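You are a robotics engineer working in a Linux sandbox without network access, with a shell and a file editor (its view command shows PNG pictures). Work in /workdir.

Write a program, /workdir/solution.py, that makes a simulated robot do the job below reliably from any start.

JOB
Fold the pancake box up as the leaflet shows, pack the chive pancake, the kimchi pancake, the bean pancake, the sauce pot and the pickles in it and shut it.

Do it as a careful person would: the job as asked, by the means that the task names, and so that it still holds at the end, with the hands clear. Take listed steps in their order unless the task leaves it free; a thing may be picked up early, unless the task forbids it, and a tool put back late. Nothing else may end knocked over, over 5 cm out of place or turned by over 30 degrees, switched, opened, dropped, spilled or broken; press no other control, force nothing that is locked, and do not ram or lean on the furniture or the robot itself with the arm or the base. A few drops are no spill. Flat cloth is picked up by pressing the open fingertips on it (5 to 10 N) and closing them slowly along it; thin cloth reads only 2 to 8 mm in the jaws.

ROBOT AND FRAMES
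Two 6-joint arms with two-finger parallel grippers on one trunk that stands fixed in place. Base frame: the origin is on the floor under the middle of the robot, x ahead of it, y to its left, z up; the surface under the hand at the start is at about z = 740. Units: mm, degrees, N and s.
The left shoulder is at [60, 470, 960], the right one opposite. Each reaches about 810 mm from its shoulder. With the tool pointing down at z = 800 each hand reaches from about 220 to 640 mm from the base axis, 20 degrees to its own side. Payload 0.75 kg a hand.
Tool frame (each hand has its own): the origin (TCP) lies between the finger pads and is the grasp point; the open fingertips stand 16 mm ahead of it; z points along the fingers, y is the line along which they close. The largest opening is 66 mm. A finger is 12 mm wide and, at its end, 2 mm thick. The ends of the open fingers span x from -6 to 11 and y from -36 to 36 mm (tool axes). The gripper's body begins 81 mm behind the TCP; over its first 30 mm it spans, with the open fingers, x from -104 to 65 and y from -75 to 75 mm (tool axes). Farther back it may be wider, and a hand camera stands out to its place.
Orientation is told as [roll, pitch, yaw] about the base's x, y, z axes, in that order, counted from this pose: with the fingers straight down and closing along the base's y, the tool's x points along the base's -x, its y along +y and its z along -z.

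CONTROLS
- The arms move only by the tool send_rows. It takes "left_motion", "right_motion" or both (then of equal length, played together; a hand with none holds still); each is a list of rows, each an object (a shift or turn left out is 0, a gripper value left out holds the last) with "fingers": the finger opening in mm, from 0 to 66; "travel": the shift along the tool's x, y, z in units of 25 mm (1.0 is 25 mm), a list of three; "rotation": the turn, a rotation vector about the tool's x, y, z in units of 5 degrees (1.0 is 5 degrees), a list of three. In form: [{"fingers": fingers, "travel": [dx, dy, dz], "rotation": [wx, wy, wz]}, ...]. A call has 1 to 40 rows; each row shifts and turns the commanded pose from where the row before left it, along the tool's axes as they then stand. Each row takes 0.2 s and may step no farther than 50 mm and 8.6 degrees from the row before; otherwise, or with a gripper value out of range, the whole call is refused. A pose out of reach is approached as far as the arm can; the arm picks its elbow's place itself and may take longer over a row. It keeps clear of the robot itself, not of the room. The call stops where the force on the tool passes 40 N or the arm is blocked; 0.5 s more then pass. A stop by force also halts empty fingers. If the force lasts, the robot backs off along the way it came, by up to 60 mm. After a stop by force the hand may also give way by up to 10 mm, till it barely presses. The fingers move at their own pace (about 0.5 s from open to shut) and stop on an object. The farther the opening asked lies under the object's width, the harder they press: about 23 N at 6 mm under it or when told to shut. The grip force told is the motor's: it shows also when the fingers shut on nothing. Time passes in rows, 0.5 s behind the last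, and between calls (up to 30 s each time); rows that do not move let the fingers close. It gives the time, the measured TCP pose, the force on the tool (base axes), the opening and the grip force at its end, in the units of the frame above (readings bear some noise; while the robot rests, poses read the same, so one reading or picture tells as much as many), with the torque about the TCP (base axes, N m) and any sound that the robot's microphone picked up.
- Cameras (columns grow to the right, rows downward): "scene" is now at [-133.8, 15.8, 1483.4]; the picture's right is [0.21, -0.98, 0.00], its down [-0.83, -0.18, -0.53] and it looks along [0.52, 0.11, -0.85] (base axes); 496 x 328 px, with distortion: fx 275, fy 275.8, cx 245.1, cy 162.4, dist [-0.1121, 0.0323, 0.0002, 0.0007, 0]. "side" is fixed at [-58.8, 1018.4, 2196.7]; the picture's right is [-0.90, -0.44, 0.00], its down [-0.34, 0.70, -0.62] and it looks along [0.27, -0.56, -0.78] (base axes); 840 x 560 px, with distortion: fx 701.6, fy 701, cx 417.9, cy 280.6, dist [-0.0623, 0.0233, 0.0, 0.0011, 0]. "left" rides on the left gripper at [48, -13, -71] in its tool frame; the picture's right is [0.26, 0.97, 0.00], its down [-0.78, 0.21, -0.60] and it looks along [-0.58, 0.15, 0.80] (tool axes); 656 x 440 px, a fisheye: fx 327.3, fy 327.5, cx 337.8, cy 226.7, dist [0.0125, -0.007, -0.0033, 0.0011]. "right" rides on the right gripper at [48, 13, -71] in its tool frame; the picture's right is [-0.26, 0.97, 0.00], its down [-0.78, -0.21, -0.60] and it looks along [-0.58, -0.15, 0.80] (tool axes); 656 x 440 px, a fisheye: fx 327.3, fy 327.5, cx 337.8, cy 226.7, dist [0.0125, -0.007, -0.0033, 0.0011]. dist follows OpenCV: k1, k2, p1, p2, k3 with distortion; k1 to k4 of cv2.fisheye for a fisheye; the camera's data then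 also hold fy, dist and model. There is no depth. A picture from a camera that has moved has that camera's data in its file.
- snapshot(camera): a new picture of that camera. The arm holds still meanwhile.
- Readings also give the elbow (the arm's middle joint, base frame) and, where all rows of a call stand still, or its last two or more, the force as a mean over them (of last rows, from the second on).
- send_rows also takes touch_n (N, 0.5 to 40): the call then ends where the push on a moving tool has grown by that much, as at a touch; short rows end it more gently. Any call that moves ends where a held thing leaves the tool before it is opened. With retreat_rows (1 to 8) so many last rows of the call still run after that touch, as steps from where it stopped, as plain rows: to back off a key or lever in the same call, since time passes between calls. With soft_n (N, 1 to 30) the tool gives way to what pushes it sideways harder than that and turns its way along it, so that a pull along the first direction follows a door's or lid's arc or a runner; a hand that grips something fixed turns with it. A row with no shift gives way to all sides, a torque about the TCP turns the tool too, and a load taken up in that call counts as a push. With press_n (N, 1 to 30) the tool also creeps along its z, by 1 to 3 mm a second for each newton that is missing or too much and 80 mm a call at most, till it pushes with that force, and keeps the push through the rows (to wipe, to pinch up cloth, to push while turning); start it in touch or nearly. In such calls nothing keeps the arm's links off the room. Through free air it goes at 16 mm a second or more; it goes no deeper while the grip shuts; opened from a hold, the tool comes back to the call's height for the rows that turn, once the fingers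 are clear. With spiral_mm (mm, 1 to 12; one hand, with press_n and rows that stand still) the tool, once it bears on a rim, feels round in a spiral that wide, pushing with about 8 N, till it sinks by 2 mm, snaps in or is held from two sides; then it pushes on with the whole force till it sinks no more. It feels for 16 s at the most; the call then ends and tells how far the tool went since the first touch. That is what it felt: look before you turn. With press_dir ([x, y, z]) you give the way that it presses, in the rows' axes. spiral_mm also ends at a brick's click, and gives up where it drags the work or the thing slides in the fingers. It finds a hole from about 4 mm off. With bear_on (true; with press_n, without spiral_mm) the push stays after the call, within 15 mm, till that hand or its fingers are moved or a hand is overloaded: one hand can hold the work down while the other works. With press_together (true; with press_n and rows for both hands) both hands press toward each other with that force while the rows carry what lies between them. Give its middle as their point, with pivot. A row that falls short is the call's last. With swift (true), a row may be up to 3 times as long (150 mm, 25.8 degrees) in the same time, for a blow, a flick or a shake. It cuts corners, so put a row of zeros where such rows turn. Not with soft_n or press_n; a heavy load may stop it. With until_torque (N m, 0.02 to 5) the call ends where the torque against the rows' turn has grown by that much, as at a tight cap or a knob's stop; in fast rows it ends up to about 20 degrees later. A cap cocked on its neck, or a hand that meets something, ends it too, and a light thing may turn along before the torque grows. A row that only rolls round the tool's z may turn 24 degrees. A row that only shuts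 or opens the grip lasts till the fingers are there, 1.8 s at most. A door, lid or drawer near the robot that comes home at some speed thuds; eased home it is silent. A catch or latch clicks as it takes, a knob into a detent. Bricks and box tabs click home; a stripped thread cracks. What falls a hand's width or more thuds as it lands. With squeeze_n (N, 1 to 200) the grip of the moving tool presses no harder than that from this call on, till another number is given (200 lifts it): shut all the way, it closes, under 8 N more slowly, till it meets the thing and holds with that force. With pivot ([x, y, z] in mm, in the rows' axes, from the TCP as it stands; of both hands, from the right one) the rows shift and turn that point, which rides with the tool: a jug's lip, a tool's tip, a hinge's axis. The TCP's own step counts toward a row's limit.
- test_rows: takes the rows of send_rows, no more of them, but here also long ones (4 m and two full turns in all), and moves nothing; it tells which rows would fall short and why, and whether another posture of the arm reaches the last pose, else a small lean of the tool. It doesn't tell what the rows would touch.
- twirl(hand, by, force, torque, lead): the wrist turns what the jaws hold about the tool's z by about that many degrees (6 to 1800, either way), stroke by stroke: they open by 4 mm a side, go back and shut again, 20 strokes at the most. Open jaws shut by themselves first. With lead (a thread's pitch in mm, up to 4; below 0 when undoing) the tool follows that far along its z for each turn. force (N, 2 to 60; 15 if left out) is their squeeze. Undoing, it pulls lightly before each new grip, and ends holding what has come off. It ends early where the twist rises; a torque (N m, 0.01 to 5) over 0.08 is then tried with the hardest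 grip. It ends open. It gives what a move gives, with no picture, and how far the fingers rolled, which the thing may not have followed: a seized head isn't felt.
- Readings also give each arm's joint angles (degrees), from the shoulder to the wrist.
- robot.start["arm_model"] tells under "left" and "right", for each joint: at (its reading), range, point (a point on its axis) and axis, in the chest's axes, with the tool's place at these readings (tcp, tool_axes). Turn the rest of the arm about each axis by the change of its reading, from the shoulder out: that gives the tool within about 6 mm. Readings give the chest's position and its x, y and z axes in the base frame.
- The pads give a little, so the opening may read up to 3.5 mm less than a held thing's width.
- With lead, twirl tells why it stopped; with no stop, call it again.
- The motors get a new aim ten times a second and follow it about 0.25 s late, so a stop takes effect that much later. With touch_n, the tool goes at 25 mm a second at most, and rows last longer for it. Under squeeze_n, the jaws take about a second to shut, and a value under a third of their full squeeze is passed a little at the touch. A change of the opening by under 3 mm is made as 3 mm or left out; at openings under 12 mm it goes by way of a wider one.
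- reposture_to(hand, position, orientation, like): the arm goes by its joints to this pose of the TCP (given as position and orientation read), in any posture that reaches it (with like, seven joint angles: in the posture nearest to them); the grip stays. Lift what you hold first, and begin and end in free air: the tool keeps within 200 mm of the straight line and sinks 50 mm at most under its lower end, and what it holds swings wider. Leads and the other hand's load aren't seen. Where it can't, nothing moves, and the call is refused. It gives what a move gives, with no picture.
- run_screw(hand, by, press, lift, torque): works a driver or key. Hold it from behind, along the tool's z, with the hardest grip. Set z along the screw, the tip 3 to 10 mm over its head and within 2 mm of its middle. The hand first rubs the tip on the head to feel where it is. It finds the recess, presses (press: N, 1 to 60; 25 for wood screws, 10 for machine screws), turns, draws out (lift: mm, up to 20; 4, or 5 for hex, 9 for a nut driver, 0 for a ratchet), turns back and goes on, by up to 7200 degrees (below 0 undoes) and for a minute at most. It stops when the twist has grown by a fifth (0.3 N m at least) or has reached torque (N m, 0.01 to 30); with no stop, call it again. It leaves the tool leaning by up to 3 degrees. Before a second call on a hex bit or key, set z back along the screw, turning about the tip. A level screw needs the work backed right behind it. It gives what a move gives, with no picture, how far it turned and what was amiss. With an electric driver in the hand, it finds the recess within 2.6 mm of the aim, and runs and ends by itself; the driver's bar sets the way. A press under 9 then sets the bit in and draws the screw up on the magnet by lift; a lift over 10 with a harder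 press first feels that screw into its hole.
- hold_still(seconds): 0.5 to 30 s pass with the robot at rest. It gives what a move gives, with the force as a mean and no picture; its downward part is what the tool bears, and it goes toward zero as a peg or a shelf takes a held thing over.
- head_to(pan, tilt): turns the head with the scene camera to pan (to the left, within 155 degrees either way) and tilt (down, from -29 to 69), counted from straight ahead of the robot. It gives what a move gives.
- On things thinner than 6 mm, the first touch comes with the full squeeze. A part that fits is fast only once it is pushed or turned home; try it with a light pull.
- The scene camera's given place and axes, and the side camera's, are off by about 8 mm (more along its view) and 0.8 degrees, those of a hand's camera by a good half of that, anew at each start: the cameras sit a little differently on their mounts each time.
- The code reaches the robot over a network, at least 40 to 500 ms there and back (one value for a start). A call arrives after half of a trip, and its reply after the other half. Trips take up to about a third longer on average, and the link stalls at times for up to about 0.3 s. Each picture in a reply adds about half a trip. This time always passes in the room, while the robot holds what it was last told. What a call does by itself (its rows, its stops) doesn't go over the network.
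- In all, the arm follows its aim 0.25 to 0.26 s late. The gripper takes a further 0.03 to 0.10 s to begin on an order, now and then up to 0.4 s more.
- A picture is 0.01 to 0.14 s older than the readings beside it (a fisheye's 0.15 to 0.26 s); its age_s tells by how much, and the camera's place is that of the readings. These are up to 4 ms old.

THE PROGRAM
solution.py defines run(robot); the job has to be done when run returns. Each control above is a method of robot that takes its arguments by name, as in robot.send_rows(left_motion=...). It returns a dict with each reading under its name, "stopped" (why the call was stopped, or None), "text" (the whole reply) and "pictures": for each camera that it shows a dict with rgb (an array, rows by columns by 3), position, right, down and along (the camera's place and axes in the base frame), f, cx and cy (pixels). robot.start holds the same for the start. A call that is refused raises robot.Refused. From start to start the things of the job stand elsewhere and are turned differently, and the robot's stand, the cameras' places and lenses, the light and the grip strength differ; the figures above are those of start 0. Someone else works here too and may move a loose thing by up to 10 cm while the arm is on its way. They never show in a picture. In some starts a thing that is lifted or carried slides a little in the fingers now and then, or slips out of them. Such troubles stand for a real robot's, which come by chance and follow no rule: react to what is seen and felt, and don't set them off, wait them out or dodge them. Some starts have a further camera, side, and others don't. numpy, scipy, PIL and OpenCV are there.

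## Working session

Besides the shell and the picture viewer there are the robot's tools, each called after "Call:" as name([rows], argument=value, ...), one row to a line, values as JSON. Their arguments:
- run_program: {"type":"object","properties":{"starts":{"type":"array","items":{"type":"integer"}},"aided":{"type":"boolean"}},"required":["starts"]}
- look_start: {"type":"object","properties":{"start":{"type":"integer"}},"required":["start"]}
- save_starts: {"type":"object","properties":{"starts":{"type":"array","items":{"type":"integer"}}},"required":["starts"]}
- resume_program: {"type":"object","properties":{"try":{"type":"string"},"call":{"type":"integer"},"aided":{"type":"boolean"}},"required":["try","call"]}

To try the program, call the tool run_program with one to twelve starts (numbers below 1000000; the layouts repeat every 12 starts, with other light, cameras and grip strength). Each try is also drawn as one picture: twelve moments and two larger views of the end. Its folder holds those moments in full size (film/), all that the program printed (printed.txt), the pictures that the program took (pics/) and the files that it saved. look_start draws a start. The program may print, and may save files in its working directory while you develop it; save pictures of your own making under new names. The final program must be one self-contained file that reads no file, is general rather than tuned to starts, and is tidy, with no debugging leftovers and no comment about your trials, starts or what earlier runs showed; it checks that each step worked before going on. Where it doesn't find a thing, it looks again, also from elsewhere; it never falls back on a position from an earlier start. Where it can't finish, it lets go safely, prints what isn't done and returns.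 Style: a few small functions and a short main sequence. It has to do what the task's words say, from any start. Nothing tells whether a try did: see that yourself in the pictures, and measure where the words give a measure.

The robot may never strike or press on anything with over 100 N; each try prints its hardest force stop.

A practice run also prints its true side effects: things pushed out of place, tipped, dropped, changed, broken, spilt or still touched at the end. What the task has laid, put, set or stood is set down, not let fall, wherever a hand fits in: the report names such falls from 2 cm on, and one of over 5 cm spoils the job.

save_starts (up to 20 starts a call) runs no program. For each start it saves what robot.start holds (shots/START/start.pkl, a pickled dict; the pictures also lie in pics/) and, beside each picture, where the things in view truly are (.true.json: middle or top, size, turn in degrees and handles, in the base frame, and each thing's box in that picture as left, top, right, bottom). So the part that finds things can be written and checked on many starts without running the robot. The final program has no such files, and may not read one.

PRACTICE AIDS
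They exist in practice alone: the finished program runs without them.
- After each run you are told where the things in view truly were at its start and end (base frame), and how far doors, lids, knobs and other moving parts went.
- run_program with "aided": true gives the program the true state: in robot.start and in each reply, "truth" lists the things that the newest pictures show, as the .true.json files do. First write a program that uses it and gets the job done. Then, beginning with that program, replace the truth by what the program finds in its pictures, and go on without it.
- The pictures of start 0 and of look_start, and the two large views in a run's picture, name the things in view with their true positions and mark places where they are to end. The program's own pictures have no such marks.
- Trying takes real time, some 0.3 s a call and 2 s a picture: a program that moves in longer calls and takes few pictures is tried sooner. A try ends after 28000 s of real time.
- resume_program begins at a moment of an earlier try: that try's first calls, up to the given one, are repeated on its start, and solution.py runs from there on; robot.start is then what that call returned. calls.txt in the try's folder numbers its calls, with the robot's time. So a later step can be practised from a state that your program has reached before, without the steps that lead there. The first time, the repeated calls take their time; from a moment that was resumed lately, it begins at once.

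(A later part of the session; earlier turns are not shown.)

```bash
cd /workdir/w; cat core.py rig.py
```

```text
import re
import cv2
import numpy as np
from dataclasses import dataclass, replace
from scipy.spatial import cKDTree
from scipy.spatial.transform import Rotation

# ---------------------------------------------------------------- geometry

X, Y, Z = np.eye(3)
DOWN = np.diag([-1.0, 1.0, -1.0])
TABLE = 740.0


def rot(axis, degrees):
    """Rotation matrix about a unit axis."""
    return cv2.Rodrigues(np.radians(degrees) * np.asarray(axis, float))[0]


def unit(v):
    return np.asarray(v) / (np.linalg.norm(v, axis=-1, keepdims=True) + 1e-12)


def capped(v, most):
    return v * min(1, most / (np.linalg.norm(v) + 1e-12))


def turn_between(a, b):
    """Rotation vector, in degrees and in the axes a, that takes a to b."""
    return Rotation.from_matrix(a.T @ b).as_rotvec(degrees=True)


def sin(degrees):
    return np.sin(np.radians(degrees))


def cos(degrees):
    return np.cos(np.radians(degrees))


def atan(y, x):
    return np.degrees(np.arctan2(y, x))


def acos(x):
    return np.degrees(np.arccos(np.clip(x, -1, 1)))


# ---------------------------------------------------------------- arms

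UPPER, FORE, HAND, CRANK = 305.9, 300.0, 199.7, 11.3
TIP = np.array([4.1, 0.0, 16.4])
GIVE = np.array([0.6, 0.216, 0.25, 1.5, 0.6, 2.0])  # degrees a joint yields per N m
EASY = np.array([0, 0, 0, 0, 40, 0])


class Arm:
    """One arm: its kinematics, and commands that allow for friction, sag and load."""

    def __init__(self, name, reply):
        self.name = name
        self.shoulder = np.array([60.0, 470.0 if name == "left" else -470.0, 960.0])
        self.signs = np.array([-1, 1, 1, -1, 1, -1]) if name == "left" else np.ones(6)
        self.offsets, self.mount = np.zeros(6), np.zeros(6)
        self.drag = np.array([[.05, .55, .4, .15, .1, .1], [0] * 6, [0, -.1, -.13, -.8, -.5, 0]]).T.copy()
        spread = np.array([[.1, .3, .3, .1, .1, .1], [0, .04, .04, 0, 0, 0], [0, .04, .04, .4, .3, 0]]).T
        self.doubt = np.array([np.diag(s ** 2) for s in spread])
        self.read(reply)
        self.rebase()

    def read(self, reply):
        angles = reply[self.name + "_orientation"]
        self.reading = (np.array(reply[self.name + "_position"], float),
                        Rotation.from_euler("xyz", angles, degrees=True).as_matrix() @ DOWN)
        self.joints = np.delete(reply[self.name + "_joint angles"], 2) * self.signs
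        self.force = np.array(reply[self.name + "_force"], float)
        self.opening = reply[self.name + "_opening"]

    def rebase(self):
        """Take the measured pose as the commanded one, as the robot does after a stop."""
        self.command, self.unsure = self.reading, True
        self.aim = self.joints + self.offsets
        self.heading, self.trim = np.zeros(6), np.zeros(6)
        self.push = np.zeros(3)
        self.gap = self.opening

    def forward(self, q):
        """Fingertip midpoint and tool axes at the joint angles q."""
        waist = rot(Z, q[0])
        upper, fore = waist @ rot(Y, q[1] + CRANK), waist @ rot(Y, q[1] + q[2])
        axes = fore @ rot(Z, q[3]) @ rot(Y, q[4]) @ rot(Z, q[5])
        return self.shoulder + UPPER * upper[:, 2] + FORE * fore[:, 2] + axes @ (TIP + HAND * Z), axes

    def wrist(self, tip, axes):
        return tip - axes @ (TIP + HAND * Z) - self.shoulder

    def inverse(self, tip, axes, like):
        """The joint angles nearest to `like` that give this pose."""
        wrist = self.wrist(tip, axes)
        span = np.clip(np.linalg.norm(wrist), 50, UPPER + FORE - 1)
        waist, slope = atan(wrist[1], wrist[0]), acos(unit(wrist)[2])
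        upper = slope - acos((UPPER ** 2 + span ** 2 - FORE ** 2) / (2 * UPPER * span))
        fore = slope + acos((FORE ** 2 + span ** 2 - UPPER ** 2) / (2 * FORE * span))
        m = (rot(Z, waist) @ rot(Y, fore)).T @ axes
        roll, pitch, spin = atan(m[1, 2], m[0, 2]), acos(m[2, 2]), atan(m[2, 1], -m[2, 0])
        arm = [waist, upper - CRANK, fore - upper + CRANK]
        flipped = [roll - np.copysign(180, roll), -pitch, spin - np.copysign(180, spin)]
        return min(np.array([arm + [roll, pitch, spin], arm + flipped]), key=lambda q: abs(q - like).sum())

    def jacobian(self, q):
        """Fingertip travel in mm per degree of each joint."""
        tip = self.forward(q)[0]
        return np.array([self.forward(q + step)[0] - tip for step in 0.01 * np.eye(6)]).T * 100

    def compliance(self):
        """Fingertip travel in mm per newton."""
        jacobian = self.jacobian(self.aim)
        return jacobian * GIVE @ jacobian.T * 0.0573

    def where(self):
        """True fingertip midpoint and tool axes; the pose reading is finer than the joints' readings."""
        (tip, axes), (read_tip, read_axes) = self.forward(self.joints + self.offsets), self.forward(self.joints)
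        tcp, fine_axes = self.reading
        return tip + tcp + fine_axes @ TIP - read_tip, axes @ read_axes.T @ fine_axes

    def drag_terms(self):
        """Per joint: the way it moves, that times its load, and its load from gravity."""
        q = self.aim
        fore = rot(Y, q[1] + q[2])
        rolled = fore @ rot(Z, q[3])
        hand = 0.71 * np.cross(Z, rolled @ rot(Y, q[4]) @ Z)
        elbow = 3.75 * sin(q[1] + q[2]) + hand[1]
        load = np.array([0, elbow + 6.45 * sin(q[1] + CRANK), elbow, hand @ fore[:, 2], hand @ rolled[:, 1], 0])
        return np.c_[self.heading, self.heading * abs(load), load]

    def row(self, q, gap, push):
        """The row that brings the joints to q while the fingertips exert `push`."""
        self.heading = np.clip(self.heading + (q - self.aim) / 0.15, -1, 1)
        self.aim, self.gap, self.push = q, gap, push
        lead = (self.drag_terms() * self.drag).sum(1) + GIVE * (push @ self.jacobian(q)) * 0.0573
        tip, axes = self.forward(q - self.offsets + self.trim + lead)
        old_tcp, old_axes = self.command
        shift, turn = capped(tip - axes @ TIP - old_tcp, 48), capped(turn_between(old_axes, axes), 8.3)
        self.command = (old_tcp + shift, old_axes @ rot(turn, 1))
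        return {"travel": (shift @ old_axes / 25).tolist(), "rotation": (turn / 5).tolist(),
                "fingers": float(np.clip(gap, 0, 66))}

    def learn(self):
        """Refine friction and sag from where a move through free air came to rest."""
        if self.unsure:
            return
        tcp, axes = self.command
        lag = self.inverse(tcp + axes @ TIP, axes, self.joints) - self.joints
        for j, terms in enumerate(self.drag_terms()):
            if abs(terms[0]) > 0.99:
                gain = self.doubt[j] @ terms / (terms @ self.doubt[j] @ terms + 0.15 ** 2)
                self.drag[j] += gain * np.clip(lag[j] - terms @ self.drag[j], -0.6, 0.6)
                self.doubt[j] -= np.outer(gain, terms @ self.doubt[j])


# ---------------------------------------------------------------- motion in the box's frame

@dataclass
class Pose:
    """Fingertip midpoint, tool axes, opening and the force to exert, in the box's frame."""
    at: np.ndarray
    axes: np.ndarray
    gap: float
    push: np.ndarray

    def moved(self, shift, **changes):
        return replace(self, at=self.at + shift, **changes)

    def pushing(self, push):
        return replace(self, push=np.array(push, float))

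    def backed(self, distance):
        return self.moved(-distance * self.axes[:, 2])

    def above(self, height):
        return self.moved(max(0, height - self.at[2]) * Z, push=np.zeros(3))


def pose(at, axes, gap=0, finger=None, push=(0, 0, 0)):
    """A pose with the fingertips' midpoint at `at`, or with the fingertip on the side `finger` there."""
    side = 0 if finger is None else np.sign(axes[:, 1] @ finger)
    return Pose(np.array(at, float) - side * gap / 2 * axes[:, 1], axes, gap, np.array(push, float))


def upright(yaw):
    """Tool axes with the fingers down and the back of the hand facing `yaw`."""
    return rot(Z, yaw) @ DOWN


def lean(toward, degrees):
    """The rotation that tips the wrist toward a level direction."""
    return rot(unit(np.cross(Z, toward)), degrees)


class Frame:
    """The box's frame: x away from the robot, y toward the lid, z up; a mirror image if the lid lies right."""

    def __init__(self, origin, toward_lid):
        self.origin = np.array([origin[0], origin[1], TABLE])
        y = unit([toward_lid[0], toward_lid[1], 0])
        self.sense = np.sign(y[1])
        self.axes = np.c_[self.sense * np.cross(y, Z), y, Z]

    def moved(self, by):
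        """Shifted along the robot's x and y, and turned."""
        return Frame(self.origin[:2] + by[:2], rot(Z, by[2]) @ self.axes[:, 1])

    def world(self, points):
        return np.asarray(points) @ self.axes.T + self.origin

    def local(self, points):
        return (points - self.origin) @ self.axes

    def world_pose(self, p):
        return self.world(p.at), self.axes @ p.axes * [1, self.sense, 1]

    def local_pose(self, tip, axes, gap, push):
        return Pose(self.local(tip), self.axes.T @ axes * [1, self.sense, 1], gap, push @ self.axes)


class Rig:
    """Both arms, moved by poses in the box's frame."""

    def __init__(self, robot):
        self.robot = robot
        self.arms = [Arm(name, robot.start) for name in ("left", "right")]
        self.frame = Frame([400, 0], Y)
        self.head_mount = np.zeros(6)
        self.angles, self.foods, self.table = {}, {}, None

    @property
    def back(self):
        """The arm on the lid's side."""
        return self.arms[int(self.frame.sense < 0)]

    @property
    def front(self):
        return self.other(self.back)

    def other(self, arm):
        return self.arms[arm is self.arms[0]]

    def side(self, arm):
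        return 1 if arm is self.back else -1

    def tilted(self, arm, ahead, aside, yaw):
        """Tool axes that lean away from the robot and toward the arm's own side, and are turned inward."""
        return lean(X, ahead) @ lean(self.side(arm) * Y, aside) @ upright(-self.side(arm) * yaw)

    def call(self, control, **arguments):
        reply = getattr(self.robot, control)(**arguments)
        if "left_position" in reply:
            for arm in self.arms:
                arm.read(reply)
        return reply

    def at(self, tip, axes, gap):
        """A pose that is given in the robot's frame."""
        return self.frame.local_pose(np.array(tip, float), axes, gap, 0 * Z)

    def aimed(self, arm):
        return self.frame.local_pose(*arm.forward(arm.aim), arm.gap, arm.push)

    def reached(self, arm):
        return self.frame.local_pose(*arm.where(), arm.opening, arm.push)

    def line(self, arm, poses, step):
        """Joint targets, a row each, along straight lines through the poses."""
        q, a, targets = arm.aim, self.aimed(arm), []
        for b in poses:
            turn = turn_between(a.axes, b.axes)
            rows = max(np.linalg.norm(b.at - a.at) / step, np.linalg.norm(turn) / min(step, 6),
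                       np.linalg.norm(b.push - a.push) / 3)
            for s in np.linspace(0, 1, int(rows) + 2)[1:]:
                p = Pose(a.at + s * (b.at - a.at), a.axes @ rot(turn, s), 0, 0)
                q = arm.inverse(*self.frame.world_pose(p), q)
                targets.append((q, a.gap + s * (b.gap - a.gap), self.frame.axes @ (a.push + s * (b.push - a.push))))
            a = b
        return targets

    def swing(self, arm, goal, step=35):
        """Joint targets that turn the wrist's joints evenly while the fingertips go straight."""
        tip, axes = self.frame.world_pose(goal)
        first, last = arm.aim, arm.inverse(tip, axes, EASY)
        start = arm.forward(first)[0]
        rows = max(np.linalg.norm(tip - start), 4 * abs(last - first).sum()) / step
        targets = []
        for s in np.linspace(0, 1, int(rows) + 2)[1:]:
            q = first + s * (last - first)
            for _ in range(4):
                jacobian = arm.jacobian(q)[:, :3]
                miss = start + s * (tip - start) - arm.forward(q)[0]
                q[:3] += np.linalg.solve(jacobian.T @ jacobian + 3 * np.eye(3), jacobian.T @ miss)
            targets.append((q, goal.gap, np.zeros(3)))
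        return targets

    def play(self, plans, wait=1, carrying=False, **options):
        """Send joint targets; an arm without any keeps its own. Tells whether they ran to the end."""
        plans = {arm: plans.get(arm, [(arm.aim, arm.gap, arm.push)]) for arm in self.arms}
        done, count = 0, max(map(len, plans.values())) + wait
        while done < count:
            batch = range(done, min(done + 40, count))
            rows = {arm.name + "_motion": [arm.row(*plan[min(i, len(plan) - 1)]) for i in batch]
                    for arm, plan in plans.items()}
            stop = self.call("send_rows", **rows, **options)["stopped"]
            if not stop:
                done += 40
            elif "left the tool" in stop and not carrying:
                done += max(1, int(re.findall(r"\d+", stop + " 1")[0]))
                for arm in self.arms:
                    arm.command, arm.unsure = arm.reading, True
            else:
                for arm in self.arms:
                    arm.rebase()
                return False
        for arm in self.arms:
            arm.aim = arm.inverse(*arm.forward(arm.aim), arm.joints)
        return True

    def go(self, arm, *poses, step=20, **options):
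        return self.play({arm: self.line(arm, poses, step)}, **options)

    def reposture(self, arm, tcp, axes, like):
        """Command a pose outright, so that the commanded pose is known again."""
        angles = Rotation.from_matrix(axes @ DOWN).as_euler("xyz", degrees=True)
        self.call("reposture_to", hand=arm.name, position=list(map(float, tcp)), orientation=angles.tolist(),
                  like=np.insert(like * arm.signs, 2, 0).tolist())
        arm.command, arm.unsure = (np.array(tcp, float), axes), False

    def travel(self, goals, height=110):
        """Take one or both arms up, across and down to poses in free air."""
        def leg(plans):
            if plans:
                self.play(plans)
                for moved in plans:
                    moved.learn()
        here = {arm: self.aimed(arm) for arm in goals}
        leg({arm: self.line(arm, [p.above(0), p.above(height)], 25) for arm, p in here.items() if p.at[2] < height - 1})
        for arm in goals:
            arm.trim[:] = 0
            if arm.unsure:
                self.reposture(arm, *arm.command, arm.joints)
        leg({arm: self.swing(arm, p.above(height)) for arm, p in goals.items()})
        leg({arm: self.line(arm, [p], 20) for arm, p in goals.items() if p.at[2] < height - 1})

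    def settle(self, arm, within=1.0):
        """Take out what is left of the position error, in free air."""
        goal = arm.aim
        for _ in range(3):
            if np.linalg.norm(arm.where()[0] - arm.forward(goal)[0]) < within:
                break
            arm.aim = arm.joints + arm.offsets
            miss = goal - arm.aim
            miss[3:] = 0
            arm.aim = goal - miss
            arm.trim += np.where(miss * arm.heading > 0, miss, 0) * (abs(arm.heading) > 0.99)
            self.play({arm: [(goal, arm.gap, arm.push)]})

    def approach(self, arm, goal, height=110):
        self.travel({arm: goal}, height)
        self.settle(arm)
```

```bash
cd /workdir/w; cat box.py see.py eyes.py
```

```text
# ---------------------------------------------------------------- the box

def both_halves(half):
    return half + [(-x, y) for x, y in half[::-1]]


def blank():
    """Each panel's parent, the way it runs from its crease, the crease's place that way, and its outline."""
    panels = {
        "base": (None, X, 0, both_halves([(101.5, -96.5), (101.5, 96.5)])),
        "front": ("base", -Y, 96.5, both_halves([(101.5, -96.5), (101.5, -144.7)])),
        "top": ("front", -Y, 144.7, both_halves([(99, -144.7), (98.5, -151.2)])),
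        "inner": ("top", -Y, 151.2, both_halves([(98.5, -151.2), (95.5, -197)])),
        "back": ("base", Y, 96.5, both_halves([(101.5, 96.5), (101.5, 144.7)])),
        "lid": ("back", Y, 144.7, both_halves([(97, 144.7), (97, 328)])),
        "flap": ("lid", Y, 328, both_halves([(92.4, 328), (80.5, 368)]))}
    for s, end in ((1, "far "), (-1, "near ")):
        for name, parent, way, crease, outline in (
                ("side", "base", s * X, 101.5, [(101.5, -93.3), (149.7, -93.3), (149.7, 93.3), (101.5, 93.3)]),
                ("front ear", end + "side", -Y, 93.3,
                 [(103.5, -93.3), (103.5, -152.4), (137.7, -152.4), (147.7, -131.5), (147.7, -93.3)]),
                ("back ear", end + "side", Y, 93.3,
                 [(103.5, 93.3), (103.5, 149), (137.7, 149), (147.7, 129), (147.7, 93.3)]),
                ("tab", "inner", -Y, 197, [(36, -197), (38, -200), (72, -200), (74, -197)]),
                ("wing", "lid", s * X, 97, [(97, 149), (105, 153), (115.2, 159.8), (125.2, 172.8),
                                            (137, 194.5), (137, 305.5), (97, 321.5)])):
            panels[end + name] = (parent, way, crease, [(s * x, y) for x, y in outline])
    return panels


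PANELS = blank()
LID_PARTS = ("back", "lid", "far wing", "near wing", "flap")


def folded(name, points, angles):
    """Where points of a panel of the flat blank lie when the creases stand at these angles."""
    while name:
        parent, way, crease, _ = PANELS[name]
        hinge = crease * way + 1.5 * Z
        points, name = (points - hinge) @ rot(np.cross(way, Z), angles.get(name, 0)).T + hinge, parent
    return points


def rim(name, step=6):
    """Points round a panel of the flat blank."""
    corners = np.array([(x, y, 1.5) for x, y in PANELS[name][3]])
    return np.vstack([np.linspace(a, b, int(np.linalg.norm(b - a) / step) + 1, endpoint=False)
                      for a, b in zip(corners, np.roll(corners, -1, 0))])


def walls(angles, without=()):
    """Points on the edges of all panels that stand up."""
    points = np.vstack([folded(name, rim(name), angles) for name in PANELS if name not in without])
    return np.vstack([points[points[:, 2] > 12], -99 * Z])


# ---------------------------------------------------------------- pictures

@dataclass
class View:
    """A picture with its camera's place and axes."""
    picture: dict
    origin: np.ndarray
    axes: np.ndarray

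    def moved(self, by):
        """Shifted along and turned about its own axes."""
        return View(self.picture, self.origin + self.axes @ by[:3], self.axes @ rot(by[3:], 1))

    def pixels(self, points):
        p, k = self.picture, self.picture["dist"]
        x, y, z = np.moveaxis((points - self.origin) @ self.axes, -1, 0)
        radius = np.hypot(x, y) + 1e-9
        angle = np.arctan2(radius, z)
        if p["model"] == "fisheye":
            spread = angle * np.polyval([*k[::-1], 1], np.minimum(angle, 1.5) ** 2)
        else:
            slope = np.tan(np.minimum(angle, 1.2))
            spread = slope * np.polyval([k[4], k[1], k[0], 1], slope ** 2)
        return np.stack([p["cx"] + p["f"] * spread * x / radius, p["cy"] + p["fy"] * spread * y / radius], -1)

    def colours(self, pixels):
        """The colours at a grid of pixels; black outside the picture."""
        return cv2.remap(self.picture["rgb"].astype(np.float32), pixels.astype(np.float32), None, cv2.INTER_LINEAR)

    def across(self, edges):
        """Where edge points show, and which way is outward there."""
        at, along, out = (self.pixels(edges[:, 0] + 0.1 * way) for way in (0, edges[:, 1], edges[:, 2]))
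        normals = unit(along - at)[:, ::-1] * [1, -1]
        return at, normals * np.sign(((out - at) * normals).sum(1))[:, None]


def view_of(picture):
    axes = Rotation.from_matrix(np.c_[picture["right"], picture["down"], picture["along"]]).as_matrix()
    return View(picture, np.array(picture["position"], float), axes)


def brown_ends(inside, drop, outside):
    """How sharply brown, yellow or orange gives way to the grey of the table, whatever shadow lies on it."""
    tint = outside[..., 0] / (outside[..., 2] + 1)
    plain = (inside[..., 0] > 1.22 * tint * inside[..., 2]) & (inside[..., 0] > 50) & (outside[..., 2] > 40) & (tint < 1.7)
    return plain * (drop[..., 0] - tint * drop[..., 2]) / (inside[..., 0] + 1)


def black_ends(inside, drop, outside):
    """How sharply a black finger gives way to something light."""
    return (inside[..., 0] < 70) * (outside[..., 0] > 85) * drop[..., 0] / -200


@dataclass
class Shape:
    """Edge points (each a place, a way along and a way out), and the convex solids (normals, levels) they bound."""
    edges: np.ndarray
    solids: list
    contrast: object = brown_ends

    def placed(self, origin, axes):
        return Shape(self.edges @ axes.T + np.outer(X, origin),
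                     [(normals @ axes.T, levels + normals @ axes.T @ origin) for normals, levels in self.solids],
                     self.contrast)

    def within(self, frame):
        return self.placed(frame.origin, frame.axes)

    def depth(self, origin, rays):
        """How far each ray gets before it meets the shape."""
        depth = np.full(len(rays), np.inf)
        for normals, levels in self.solids:
            rates = rays @ normals.T + 1e-12
            meets = (levels - normals @ origin) / rates
            enters, leaves = np.where(rates < 0, meets, 0).max(1), np.where(rates > 0, meets, np.inf).min(1)
            depth = np.where(enters < leaves, np.minimum(depth, enters), depth)
        return depth

    def outline(self, view):
        """Which edge points lie on the outline in this view."""
        rays = unit(self.edges[:, 0] - view.origin)
        aside = unit(np.cross(rays, self.edges[:, 1]))
        aside *= np.sign((aside * self.edges[:, 2]).sum(1))[:, None] / view.picture["f"]
        return np.flatnonzero(np.all([np.isinf(self.depth(view.origin, rays + k * aside)) for k in (0.05, 3, 7)], 0))


def joined(shapes):
    return Shape(np.vstack([s.edges for s in shapes]), [solid for s in shapes for solid in s.solids])


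def plate(outline, low, high):
    """A convex outline given thickness."""
    corners = np.c_[outline, np.zeros(len(outline))]
    edges, normals, levels = [], [Z, -Z], [high, -low]
    for a, b in zip(corners, np.roll(corners, -1, 0)):
        out = unit(np.cross(b - a, Z))
        out *= np.sign(out @ (a - corners.mean(0)))
        normals.append(out)
        levels.append(out @ a)
        for at in np.linspace(a, b, 2 * int(np.linalg.norm(b - a) / 7) + 1)[1::2]:
            edges += [(at + high * Z, unit(b - a), out + Z), (at + low * Z, unit(b - a), out - Z)]
    return Shape(np.array(edges), [(np.array(normals), np.array(levels))])


PLATES = {name: plate(panel[3], 0, 3) for name, panel in PANELS.items()}


def card(angles, names=PANELS):
    """Panels of the box, in its frame, with the creases at these angles."""
    shapes = []
    for name in names:
        origin, *ends = folded(name, np.array([0 * Z, X, Y, Z]), angles)
        shapes.append(PLATES[name].placed(origin, (ends - origin).T))
    return joined(shapes)


def finger_edges(gap):
    """The fingers' edges as their own camera sees them, in the tool's frame."""
    lines = (((-0.97, -0.08, 16.38), (-21.3, 5.2, -44), -X), ((-0.97, -0.08, 16.38), (11.5, -0.08, 16.38), Z),
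             ((9.27, 0.32, 16.38), (21.6, 25.9, -44), (1, 0.3, 0.3)))
    edges = np.array([(a + s * (b - a) + gap / 2 * Y, unit(b - a), out)
                      for a, b, out in np.array(lines) for s in np.linspace(0.1, 0.72, 10)])
    return Shape(np.vstack([edges, edges * [1, -1, 1]]), [], black_ends)


def sight(view, shape, reach):
    """Which of a shape's edge points are found within `reach` pixels, where, and the edges' normals there."""
    chosen = shape.outline(view)
    at, normals = view.across(shape.edges[chosen])
    if not len(chosen):
        return chosen, at, normals
    steps = np.arange(-reach - 5, reach + 5.1, 0.5)
    spots = at[:, None] + steps[:, None] * normals[:, None]
    colours = np.mean([view.colours(spots + k * normals[:, None, ::-1] * [1, -1]) for k in range(-2, 3)], 0)
    score = shape.contrast(colours[:, :-20], colours[:, 8:-12] - colours[:, 12:-8], colours[:, 20:])
    peak = score[:, 1:-1].argmax(1)
    before, top, after = (score[np.arange(len(peak)), peak + k] for k in range(3))
    offset = steps[peak + 11] + 0.25 * (after - before) / np.maximum(2 * top - before - after, 1e-6)
    good = (top > 0.05) & (top >= np.maximum(before, after)) & (np.minimum(before, after) > 0)
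    return chosen[good], (at + offset[:, None] * normals)[good], normals[good]


def fit(scene, spreads, reaches):
    """The values for which the (view, shape) pairs of scene(values) agree best, their doubts, and how many
    edge points agree in each pair."""
    spreads = np.array(spreads, float)
    values = 0 * spreads
    for reach in reaches:
        found = [sight(view, shape, reach) for view, shape in scene(values)]

        def misses(values):
            return [((view.pixels(shape.edges[chosen, 0]) - at) * normals).sum(1)
                    for (view, shape), (chosen, at, normals) in zip(scene(values), found)]
        miss = np.concatenate(misses(values))
        slopes = np.array([np.concatenate(misses(values + step)) - miss for step in np.diag(spreads) / 100]) * 100
        change = 0 * spreads
        for scale in np.geomspace(reach, reach / 6, 12):
            weights = 0.03 * scale ** 2 / (scale ** 2 + (miss + change @ slopes) ** 2) ** 2
            doubt = np.linalg.inv(slopes * weights @ slopes.T + np.eye(len(values)))
            change = -doubt @ (slopes * weights @ miss + values / spreads)
        values = values + change * spreads
    return values, spreads * np.sqrt(np.diag(doubt)), [int((abs(miss) < 1.5).sum()) for miss in misses(values)]


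GRID = 4.0
PLAN = np.stack(np.meshgrid(np.arange(-100, 1000, GRID), np.arange(-760, 760, GRID), TABLE, indexing="ij"), -1)[:, :, 0]


def tints(colours):
    """How much redder than blue, and than green, colours are."""
    red, green, blue = np.moveaxis(np.log(colours + 4), -1, 0)
    return red - blue, red - green


def search(view, parts, frames):
    """Slide the box over the table from each of these frames; the frame in which it covers the most brown."""
    colours = view.colours(view.pixels(PLAN))
    warm, ruddy = tints(colours)
    lit = (colours[..., 1] > 50) & (PLAN[..., 0] > 180) & (PLAN[..., 0] < 700) & (abs(PLAN[..., 1]) < 550)
    grey, brown = np.percentile(warm[lit], [40, 95])
    brownness = np.float32(lit * np.clip((warm - (grey + brown) / 2) / 0.1, -1, 1))
    best = -np.inf, None
    for frame in frames:
        covered = np.zeros(PLAN.shape[:2], np.float32)
        for part in parts:
            points = frame.world(part.edges[:, 0]) - view.origin
            shadow = view.origin + points * (TABLE - view.origin[2]) / points[:, 2:]
            cv2.fillConvexPoly(covered, cv2.convexHull(np.int32((shadow - PLAN[0, 0])[:, 1::-1] / GRID + 0.5)), 1)
        left, top, width, height = cv2.boundingRect(np.uint8(covered))
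        scores = cv2.matchTemplate(brownness, covered[top:top + height, left:left + width], cv2.TM_CCORR)
        row, column = np.unravel_index(scores.argmax(), scores.shape)
        if (score := scores.max() / covered.sum()) > best[0]:
            best = score, Frame(frame.origin + GRID * np.array([row - top, column - left, 0]), frame.axes[:, 1])
    return best


HUES = {"grey": (0.38, 0.17), "brown": (0.88, 0.35), "yellow": (1.42, 0.44), "red": (1.6, 0.95), "green": (0.72, -0.13)}


@dataclass(frozen=True)
class Food:
    """A thing to pack: its size, and the hues and size of the patch that it shows from above."""
    name: str
    length: float
    width: float
    height: float
    hues: tuple
    patch: tuple


FOODS = [Food("chive pancake", 100, 50, 17, ("yellow", "green"), (98, 48)),
         Food("kimchi pancake", 100, 50, 17, ("red",), (98, 48)),
         Food("bean pancake", 56, 56, 17, ("yellow",), (53, 53)),
         Food("sauce pot", 51, 51, 25, ("red",), (34, 26)),
         Food("pickles", 51, 51, 25, ("green",), (34, 26))]
FINE_PLAN = np.stack(np.meshgrid(np.arange(190, 850.0), np.arange(-720, 720.0), TABLE), -1)[:, :, 0]


def showing(view, hues, darkest=40):
    """The view with its picture turned into 1 where it has one of these hues, and 0 elsewhere."""
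    colours = cv2.GaussianBlur(view.picture["rgb"].astype(np.float32), (0, 0), 0.7)
    warm, ruddy = tints(colours)
    nearest = np.argmin([(warm - a) ** 2 + (ruddy - b) ** 2 for a, b in HUES.values()], 0)
    marks = np.isin(list(HUES), hues)[nearest] & (colours.max(-1) > darkest)
    return View({**view.picture, "rgb": marks}, view.origin, view.axes)


def table_top(view):
    """Points that lie well within the table's edges."""
    bare = np.uint8(showing(view, ("grey",), 70).colours(view.pixels(PLAN)) * (abs(PLAN[..., 0] - 440) < 200) > 0.5)
    bare = cv2.morphologyEx(cv2.medianBlur(bare, 5), cv2.MORPH_OPEN, np.ones((23, 23)), borderValue=0)
    cv2.fillConvexPoly(bare, cv2.convexHull(cv2.findNonZero(bare)), 1)
    return PLAN[cv2.erode(bare, np.ones((25, 25))) > 0]


def spot(view, food, floor=0):
    """Where a food lies: its middle, the yaw of its length, and the mm by which its size is off; or None."""
    top, marked = view.pixels(FINE_PLAN + (floor + food.height) * Z), showing(view, food.hues)
    patch = marked.colours(top) > 0.5
    if food.patch[0] > food.length - 10:
        patch &= marked.colours(view.pixels(FINE_PLAN + (floor + 4) * Z)) > 0.5
    patch = cv2.morphologyEx(np.uint8(patch), cv2.MORPH_CLOSE, np.ones((9, 9)))
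    plain, found = showing(view, ("grey", "brown"), 65).colours(top), []
    for contour in cv2.findContours(patch, cv2.RETR_EXTERNAL, cv2.CHAIN_APPROX_NONE)[0]:
        (x, y), (a, b), yaw = cv2.minAreaRect(contour)
        off = abs(np.array([max(a, b), min(a, b)]) - food.patch)
        if (off < 0.22 * np.array(food.patch)).all() and cv2.contourArea(contour) > 0.68 * a * b:
            ring = np.int32(contour[:, 0] + 5 * unit(contour[:, 0] - (x, y)))
            if plain.take(ring @ [1, patch.shape[1]], mode="clip").mean() > 0.5:
                found.append((FINE_PLAN[0, 0] + (x, y, floor), yaw + 90 * (b > a), off.max()))
    return min(found, key=lambda place: place[2], default=None)


# ---------------------------------------------------------------- looking

class Trouble(Exception):
    """A step that cannot be done."""


def raw_view(rig, camera):
    return view_of(rig.call("snapshot", camera=camera)["pictures"][camera])


def corrected(view, arm, joints, errors):
    """A hand's view, given the offsets of the arm's six joints and the six errors of its camera's mount."""
    (tip, axes), (read_tip, read_axes) = arm.forward(joints + errors[:6]), arm.forward(joints)
    view, turn = view.moved(errors[6:]), axes @ read_axes.T
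    return View(view.picture, tip + turn @ (view.origin - read_tip), turn @ view.axes)


def hand_view(rig, arm):
    return corrected(raw_view(rig, arm.name), arm, arm.joints, np.r_[arm.offsets, arm.mount])


def head_view(rig):
    """The table as the head sees it, with both hands out of the way."""
    rig.travel({arm: rig.at(arm.shoulder * [0, 1.1, 0] + [300, 0, 1040], DOWN, 66) for arm in rig.arms}, 260)
    return raw_view(rig, "scene").moved(rig.head_mount)


def find_box(rig, view):
    """Where the box roughly lies, from the head's view."""
    parts = [card(rig.angles, [name]) for name in PANELS]
    turns = range(-40, 41, 2) if rig.angles else range(1, 360, 2)
    score, frame = search(view, parts, [rig.frame.moved([0, 0, turn]) for turn in turns])
    if score < 0.4:
        raise Trouble("the box is not to be seen")
    return frame.moved(fit(lambda by: [(view, card(rig.angles).within(frame.moved(by)))], [10, 10, 3], [6, 3, 2])[0])


STATIONS = [(-60, 150, 90, 0, 10, 45), (-70, 120, 70, -15, 25, 0), (0, 140, 70, -10, 35, 90), (30, 200, 110, 10, 20, 120),
            (-80, 230, 140, 15, 0, 60), (-70, 130, 120, 20, 40, 20), (-40, 250, 180, 10, 45, 70), (-100, 130, 170, -10, 15, -30)]


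def calibrate(rig):
    """Look at the flat box from many sides, and fit its place with the errors of the joints and cameras."""
    head = head_view(rig)
    frame, flat, shots = find_box(rig, head), card({}), []
    rig.frame = Frame([400, 0], Y)
    for x, y, z, *tilt in STATIONS:
        rig.travel({arm: pose([x, rig.side(arm) * y, z], rig.tilted(arm, *tilt), 66) for arm in rig.arms}, 0)
        for index, arm in enumerate(rig.arms):
            fingers = finger_edges(arm.opening).placed(*arm.reading)
            shots.append((index, raw_view(rig, arm.name), arm.joints, fingers))

    def scene(values):
        shape = flat.within(frame.moved(values[30:]))
        pairs = [(head.moved(values[24:30]), shape)]
        for index, view, joints, fingers in shots:
            errors = values[12 * index:12 * index + 12]
            pairs += [(corrected(view, rig.arms[index], joints, errors), shape), (view.moved(errors[6:]), fingers)]
        return pairs
    spreads = 2 * [1, 0.5, 0.5, 2.5, 1.5, 2.5, 4, 4, 4, 0.35, 0.35, 0.35] + [8, 8, 12, 0.7, 0.7, 0.7, 20, 20, 2]
    values, _, agreeing = fit(scene, spreads, [45, 30, 20, 12, 6, 4, 4])
    rig.say(f'calibrated {sorted(agreeing[1::2])[:3]} {values[:6]} {values[12:18]}')  #DEV
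    if sorted(agreeing[1::2])[2] < 50:
        return False
    for arm, errors in zip(rig.arms, (values[:12], values[12:24])):
        arm.offsets, arm.mount, arm.aim = errors[:6], errors[6:], arm.aim + errors[:6]
    rig.head_mount, rig.frame = values[24:30], frame.moved(values[30:])
    rig.table = table_top(head.moved(rig.head_mount))
    return True


def watch(rig, *arms):
    """Take hands to where they overlook the box."""
    def post(arm):
        if arm is rig.back and "back" in rig.angles:
            return pose([-35, 210, 280], rig.tilted(arm, 14, -6, 15), 66)
        return pose([-35, rig.side(arm) * 135, 170], rig.tilted(arm, 16, 10, 15), 66)
    rig.travel({arm: post(arm) for arm in arms}, 250 if rig.back in arms and "back" in rig.angles else 110)


def refit(rig, views):
    """Fit the box's place and its loose creases to its outline. Tells how many edge points agree."""
    loose = [name for name in rig.angles if name in LID_PARTS or "inner" not in rig.angles]

    def state(by):
        return rig.frame.moved(by), {**rig.angles, **{name: rig.angles[name] + a for name, a in zip(loose, by[3:])}}

    def scene(by):
        frame, angles = state(by)
        shape = card(angles).within(frame)
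        return [(view, shape) for view in views]
    by, _, agreeing = fit(scene, [30, 30, 12] + [12] * len(loose), [45, 30, 20, 12, 6, 4, 3])
    rig.frame, rig.angles = state(by)
    return sum(agreeing)


def flutes(view, frame, angles, ear):
    """How clearly the corrugation shows where an ear's upper edge would be."""
    corners = np.array(PANELS[ear][3])
    ys = np.linspace(abs(corners[4, 1]) + 8, abs(corners[2, 1]), 100)
    edge = np.c_[np.interp(ys, abs(corners[:1:-1, 1]), corners[:1:-1, 0]), np.sign(corners[0, 1]) * ys, np.full(100, 1.5)]
    light = np.log(view.colours(view.pixels(frame.world(folded(ear, edge, angles))[None]))[..., 0] + 30)
    return abs(np.mean(np.clip(light - cv2.blur(light, (15, 1)), -0.15, 0.15) * np.exp(2j * np.pi * ys / 7.5)))


def sweep(rig, views, name):
    """Try a crease at all its angles, with the crease that carries it, and keep what agrees best."""
    parent, now = PANELS[name][0], rig.angles.setdefault(name, 0)

    def outline(angles):
        shape = card(angles).within(rig.frame)
        found = sum(len(np.unique(sight(view, shape, 3)[1] // 7, axis=0)) for view in views)
        return found - abs(angles[name] - now) / 15

    def ribs(angles):
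        return sum(flutes(view, rig.frame, angles, name) for view in views)
    if parent not in ("base", "back"):
        sweep(rig, views, parent)
    if name.endswith(" ear"):
        trials = [{name: a, parent: rig.angles[parent] + b} for a in range(-40, 125) for b in (-1.5, 0, 1.5)]
    elif name in ("back", "lid"):
        trials = [{"back": b, "lid": total - b} for b in range(0, 91, 10) for total in range(b - 10, 3 * b + 40, 2) if total < b + 96]
    else:
        trials = [{name: a} for a in range(0, 125, 2)]
    rig.angles = max(({**rig.angles, **trial} for trial in trials), key=ribs if name.endswith(" ear") else outline)
    return refit(rig, views)


def examine(rig, views, unsure):
    agreeing = refit(rig, views)
    for name in unsure:
        agreeing = sweep(rig, views, name)
    return agreeing


def look(rig, *unsure):
    """Find the box's place anew with the free hands' cameras, and the angles of the creases named."""
    for _ in range(3):
        views = [hand_view(rig, arm) for arm in rig.arms if not arm.push.any()]
        rig.before()  #DEV
        agreeing = examine(rig, views, unsure)
        agreeing = rig.truly(views, unsure, agreeing)  #DEV
        if agreeing > 25 * len(views):
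            return
        rig.frame = find_box(rig, head_view(rig))
        watch(rig, *rig.arms)
    raise Trouble("the box does not look as it should")
```

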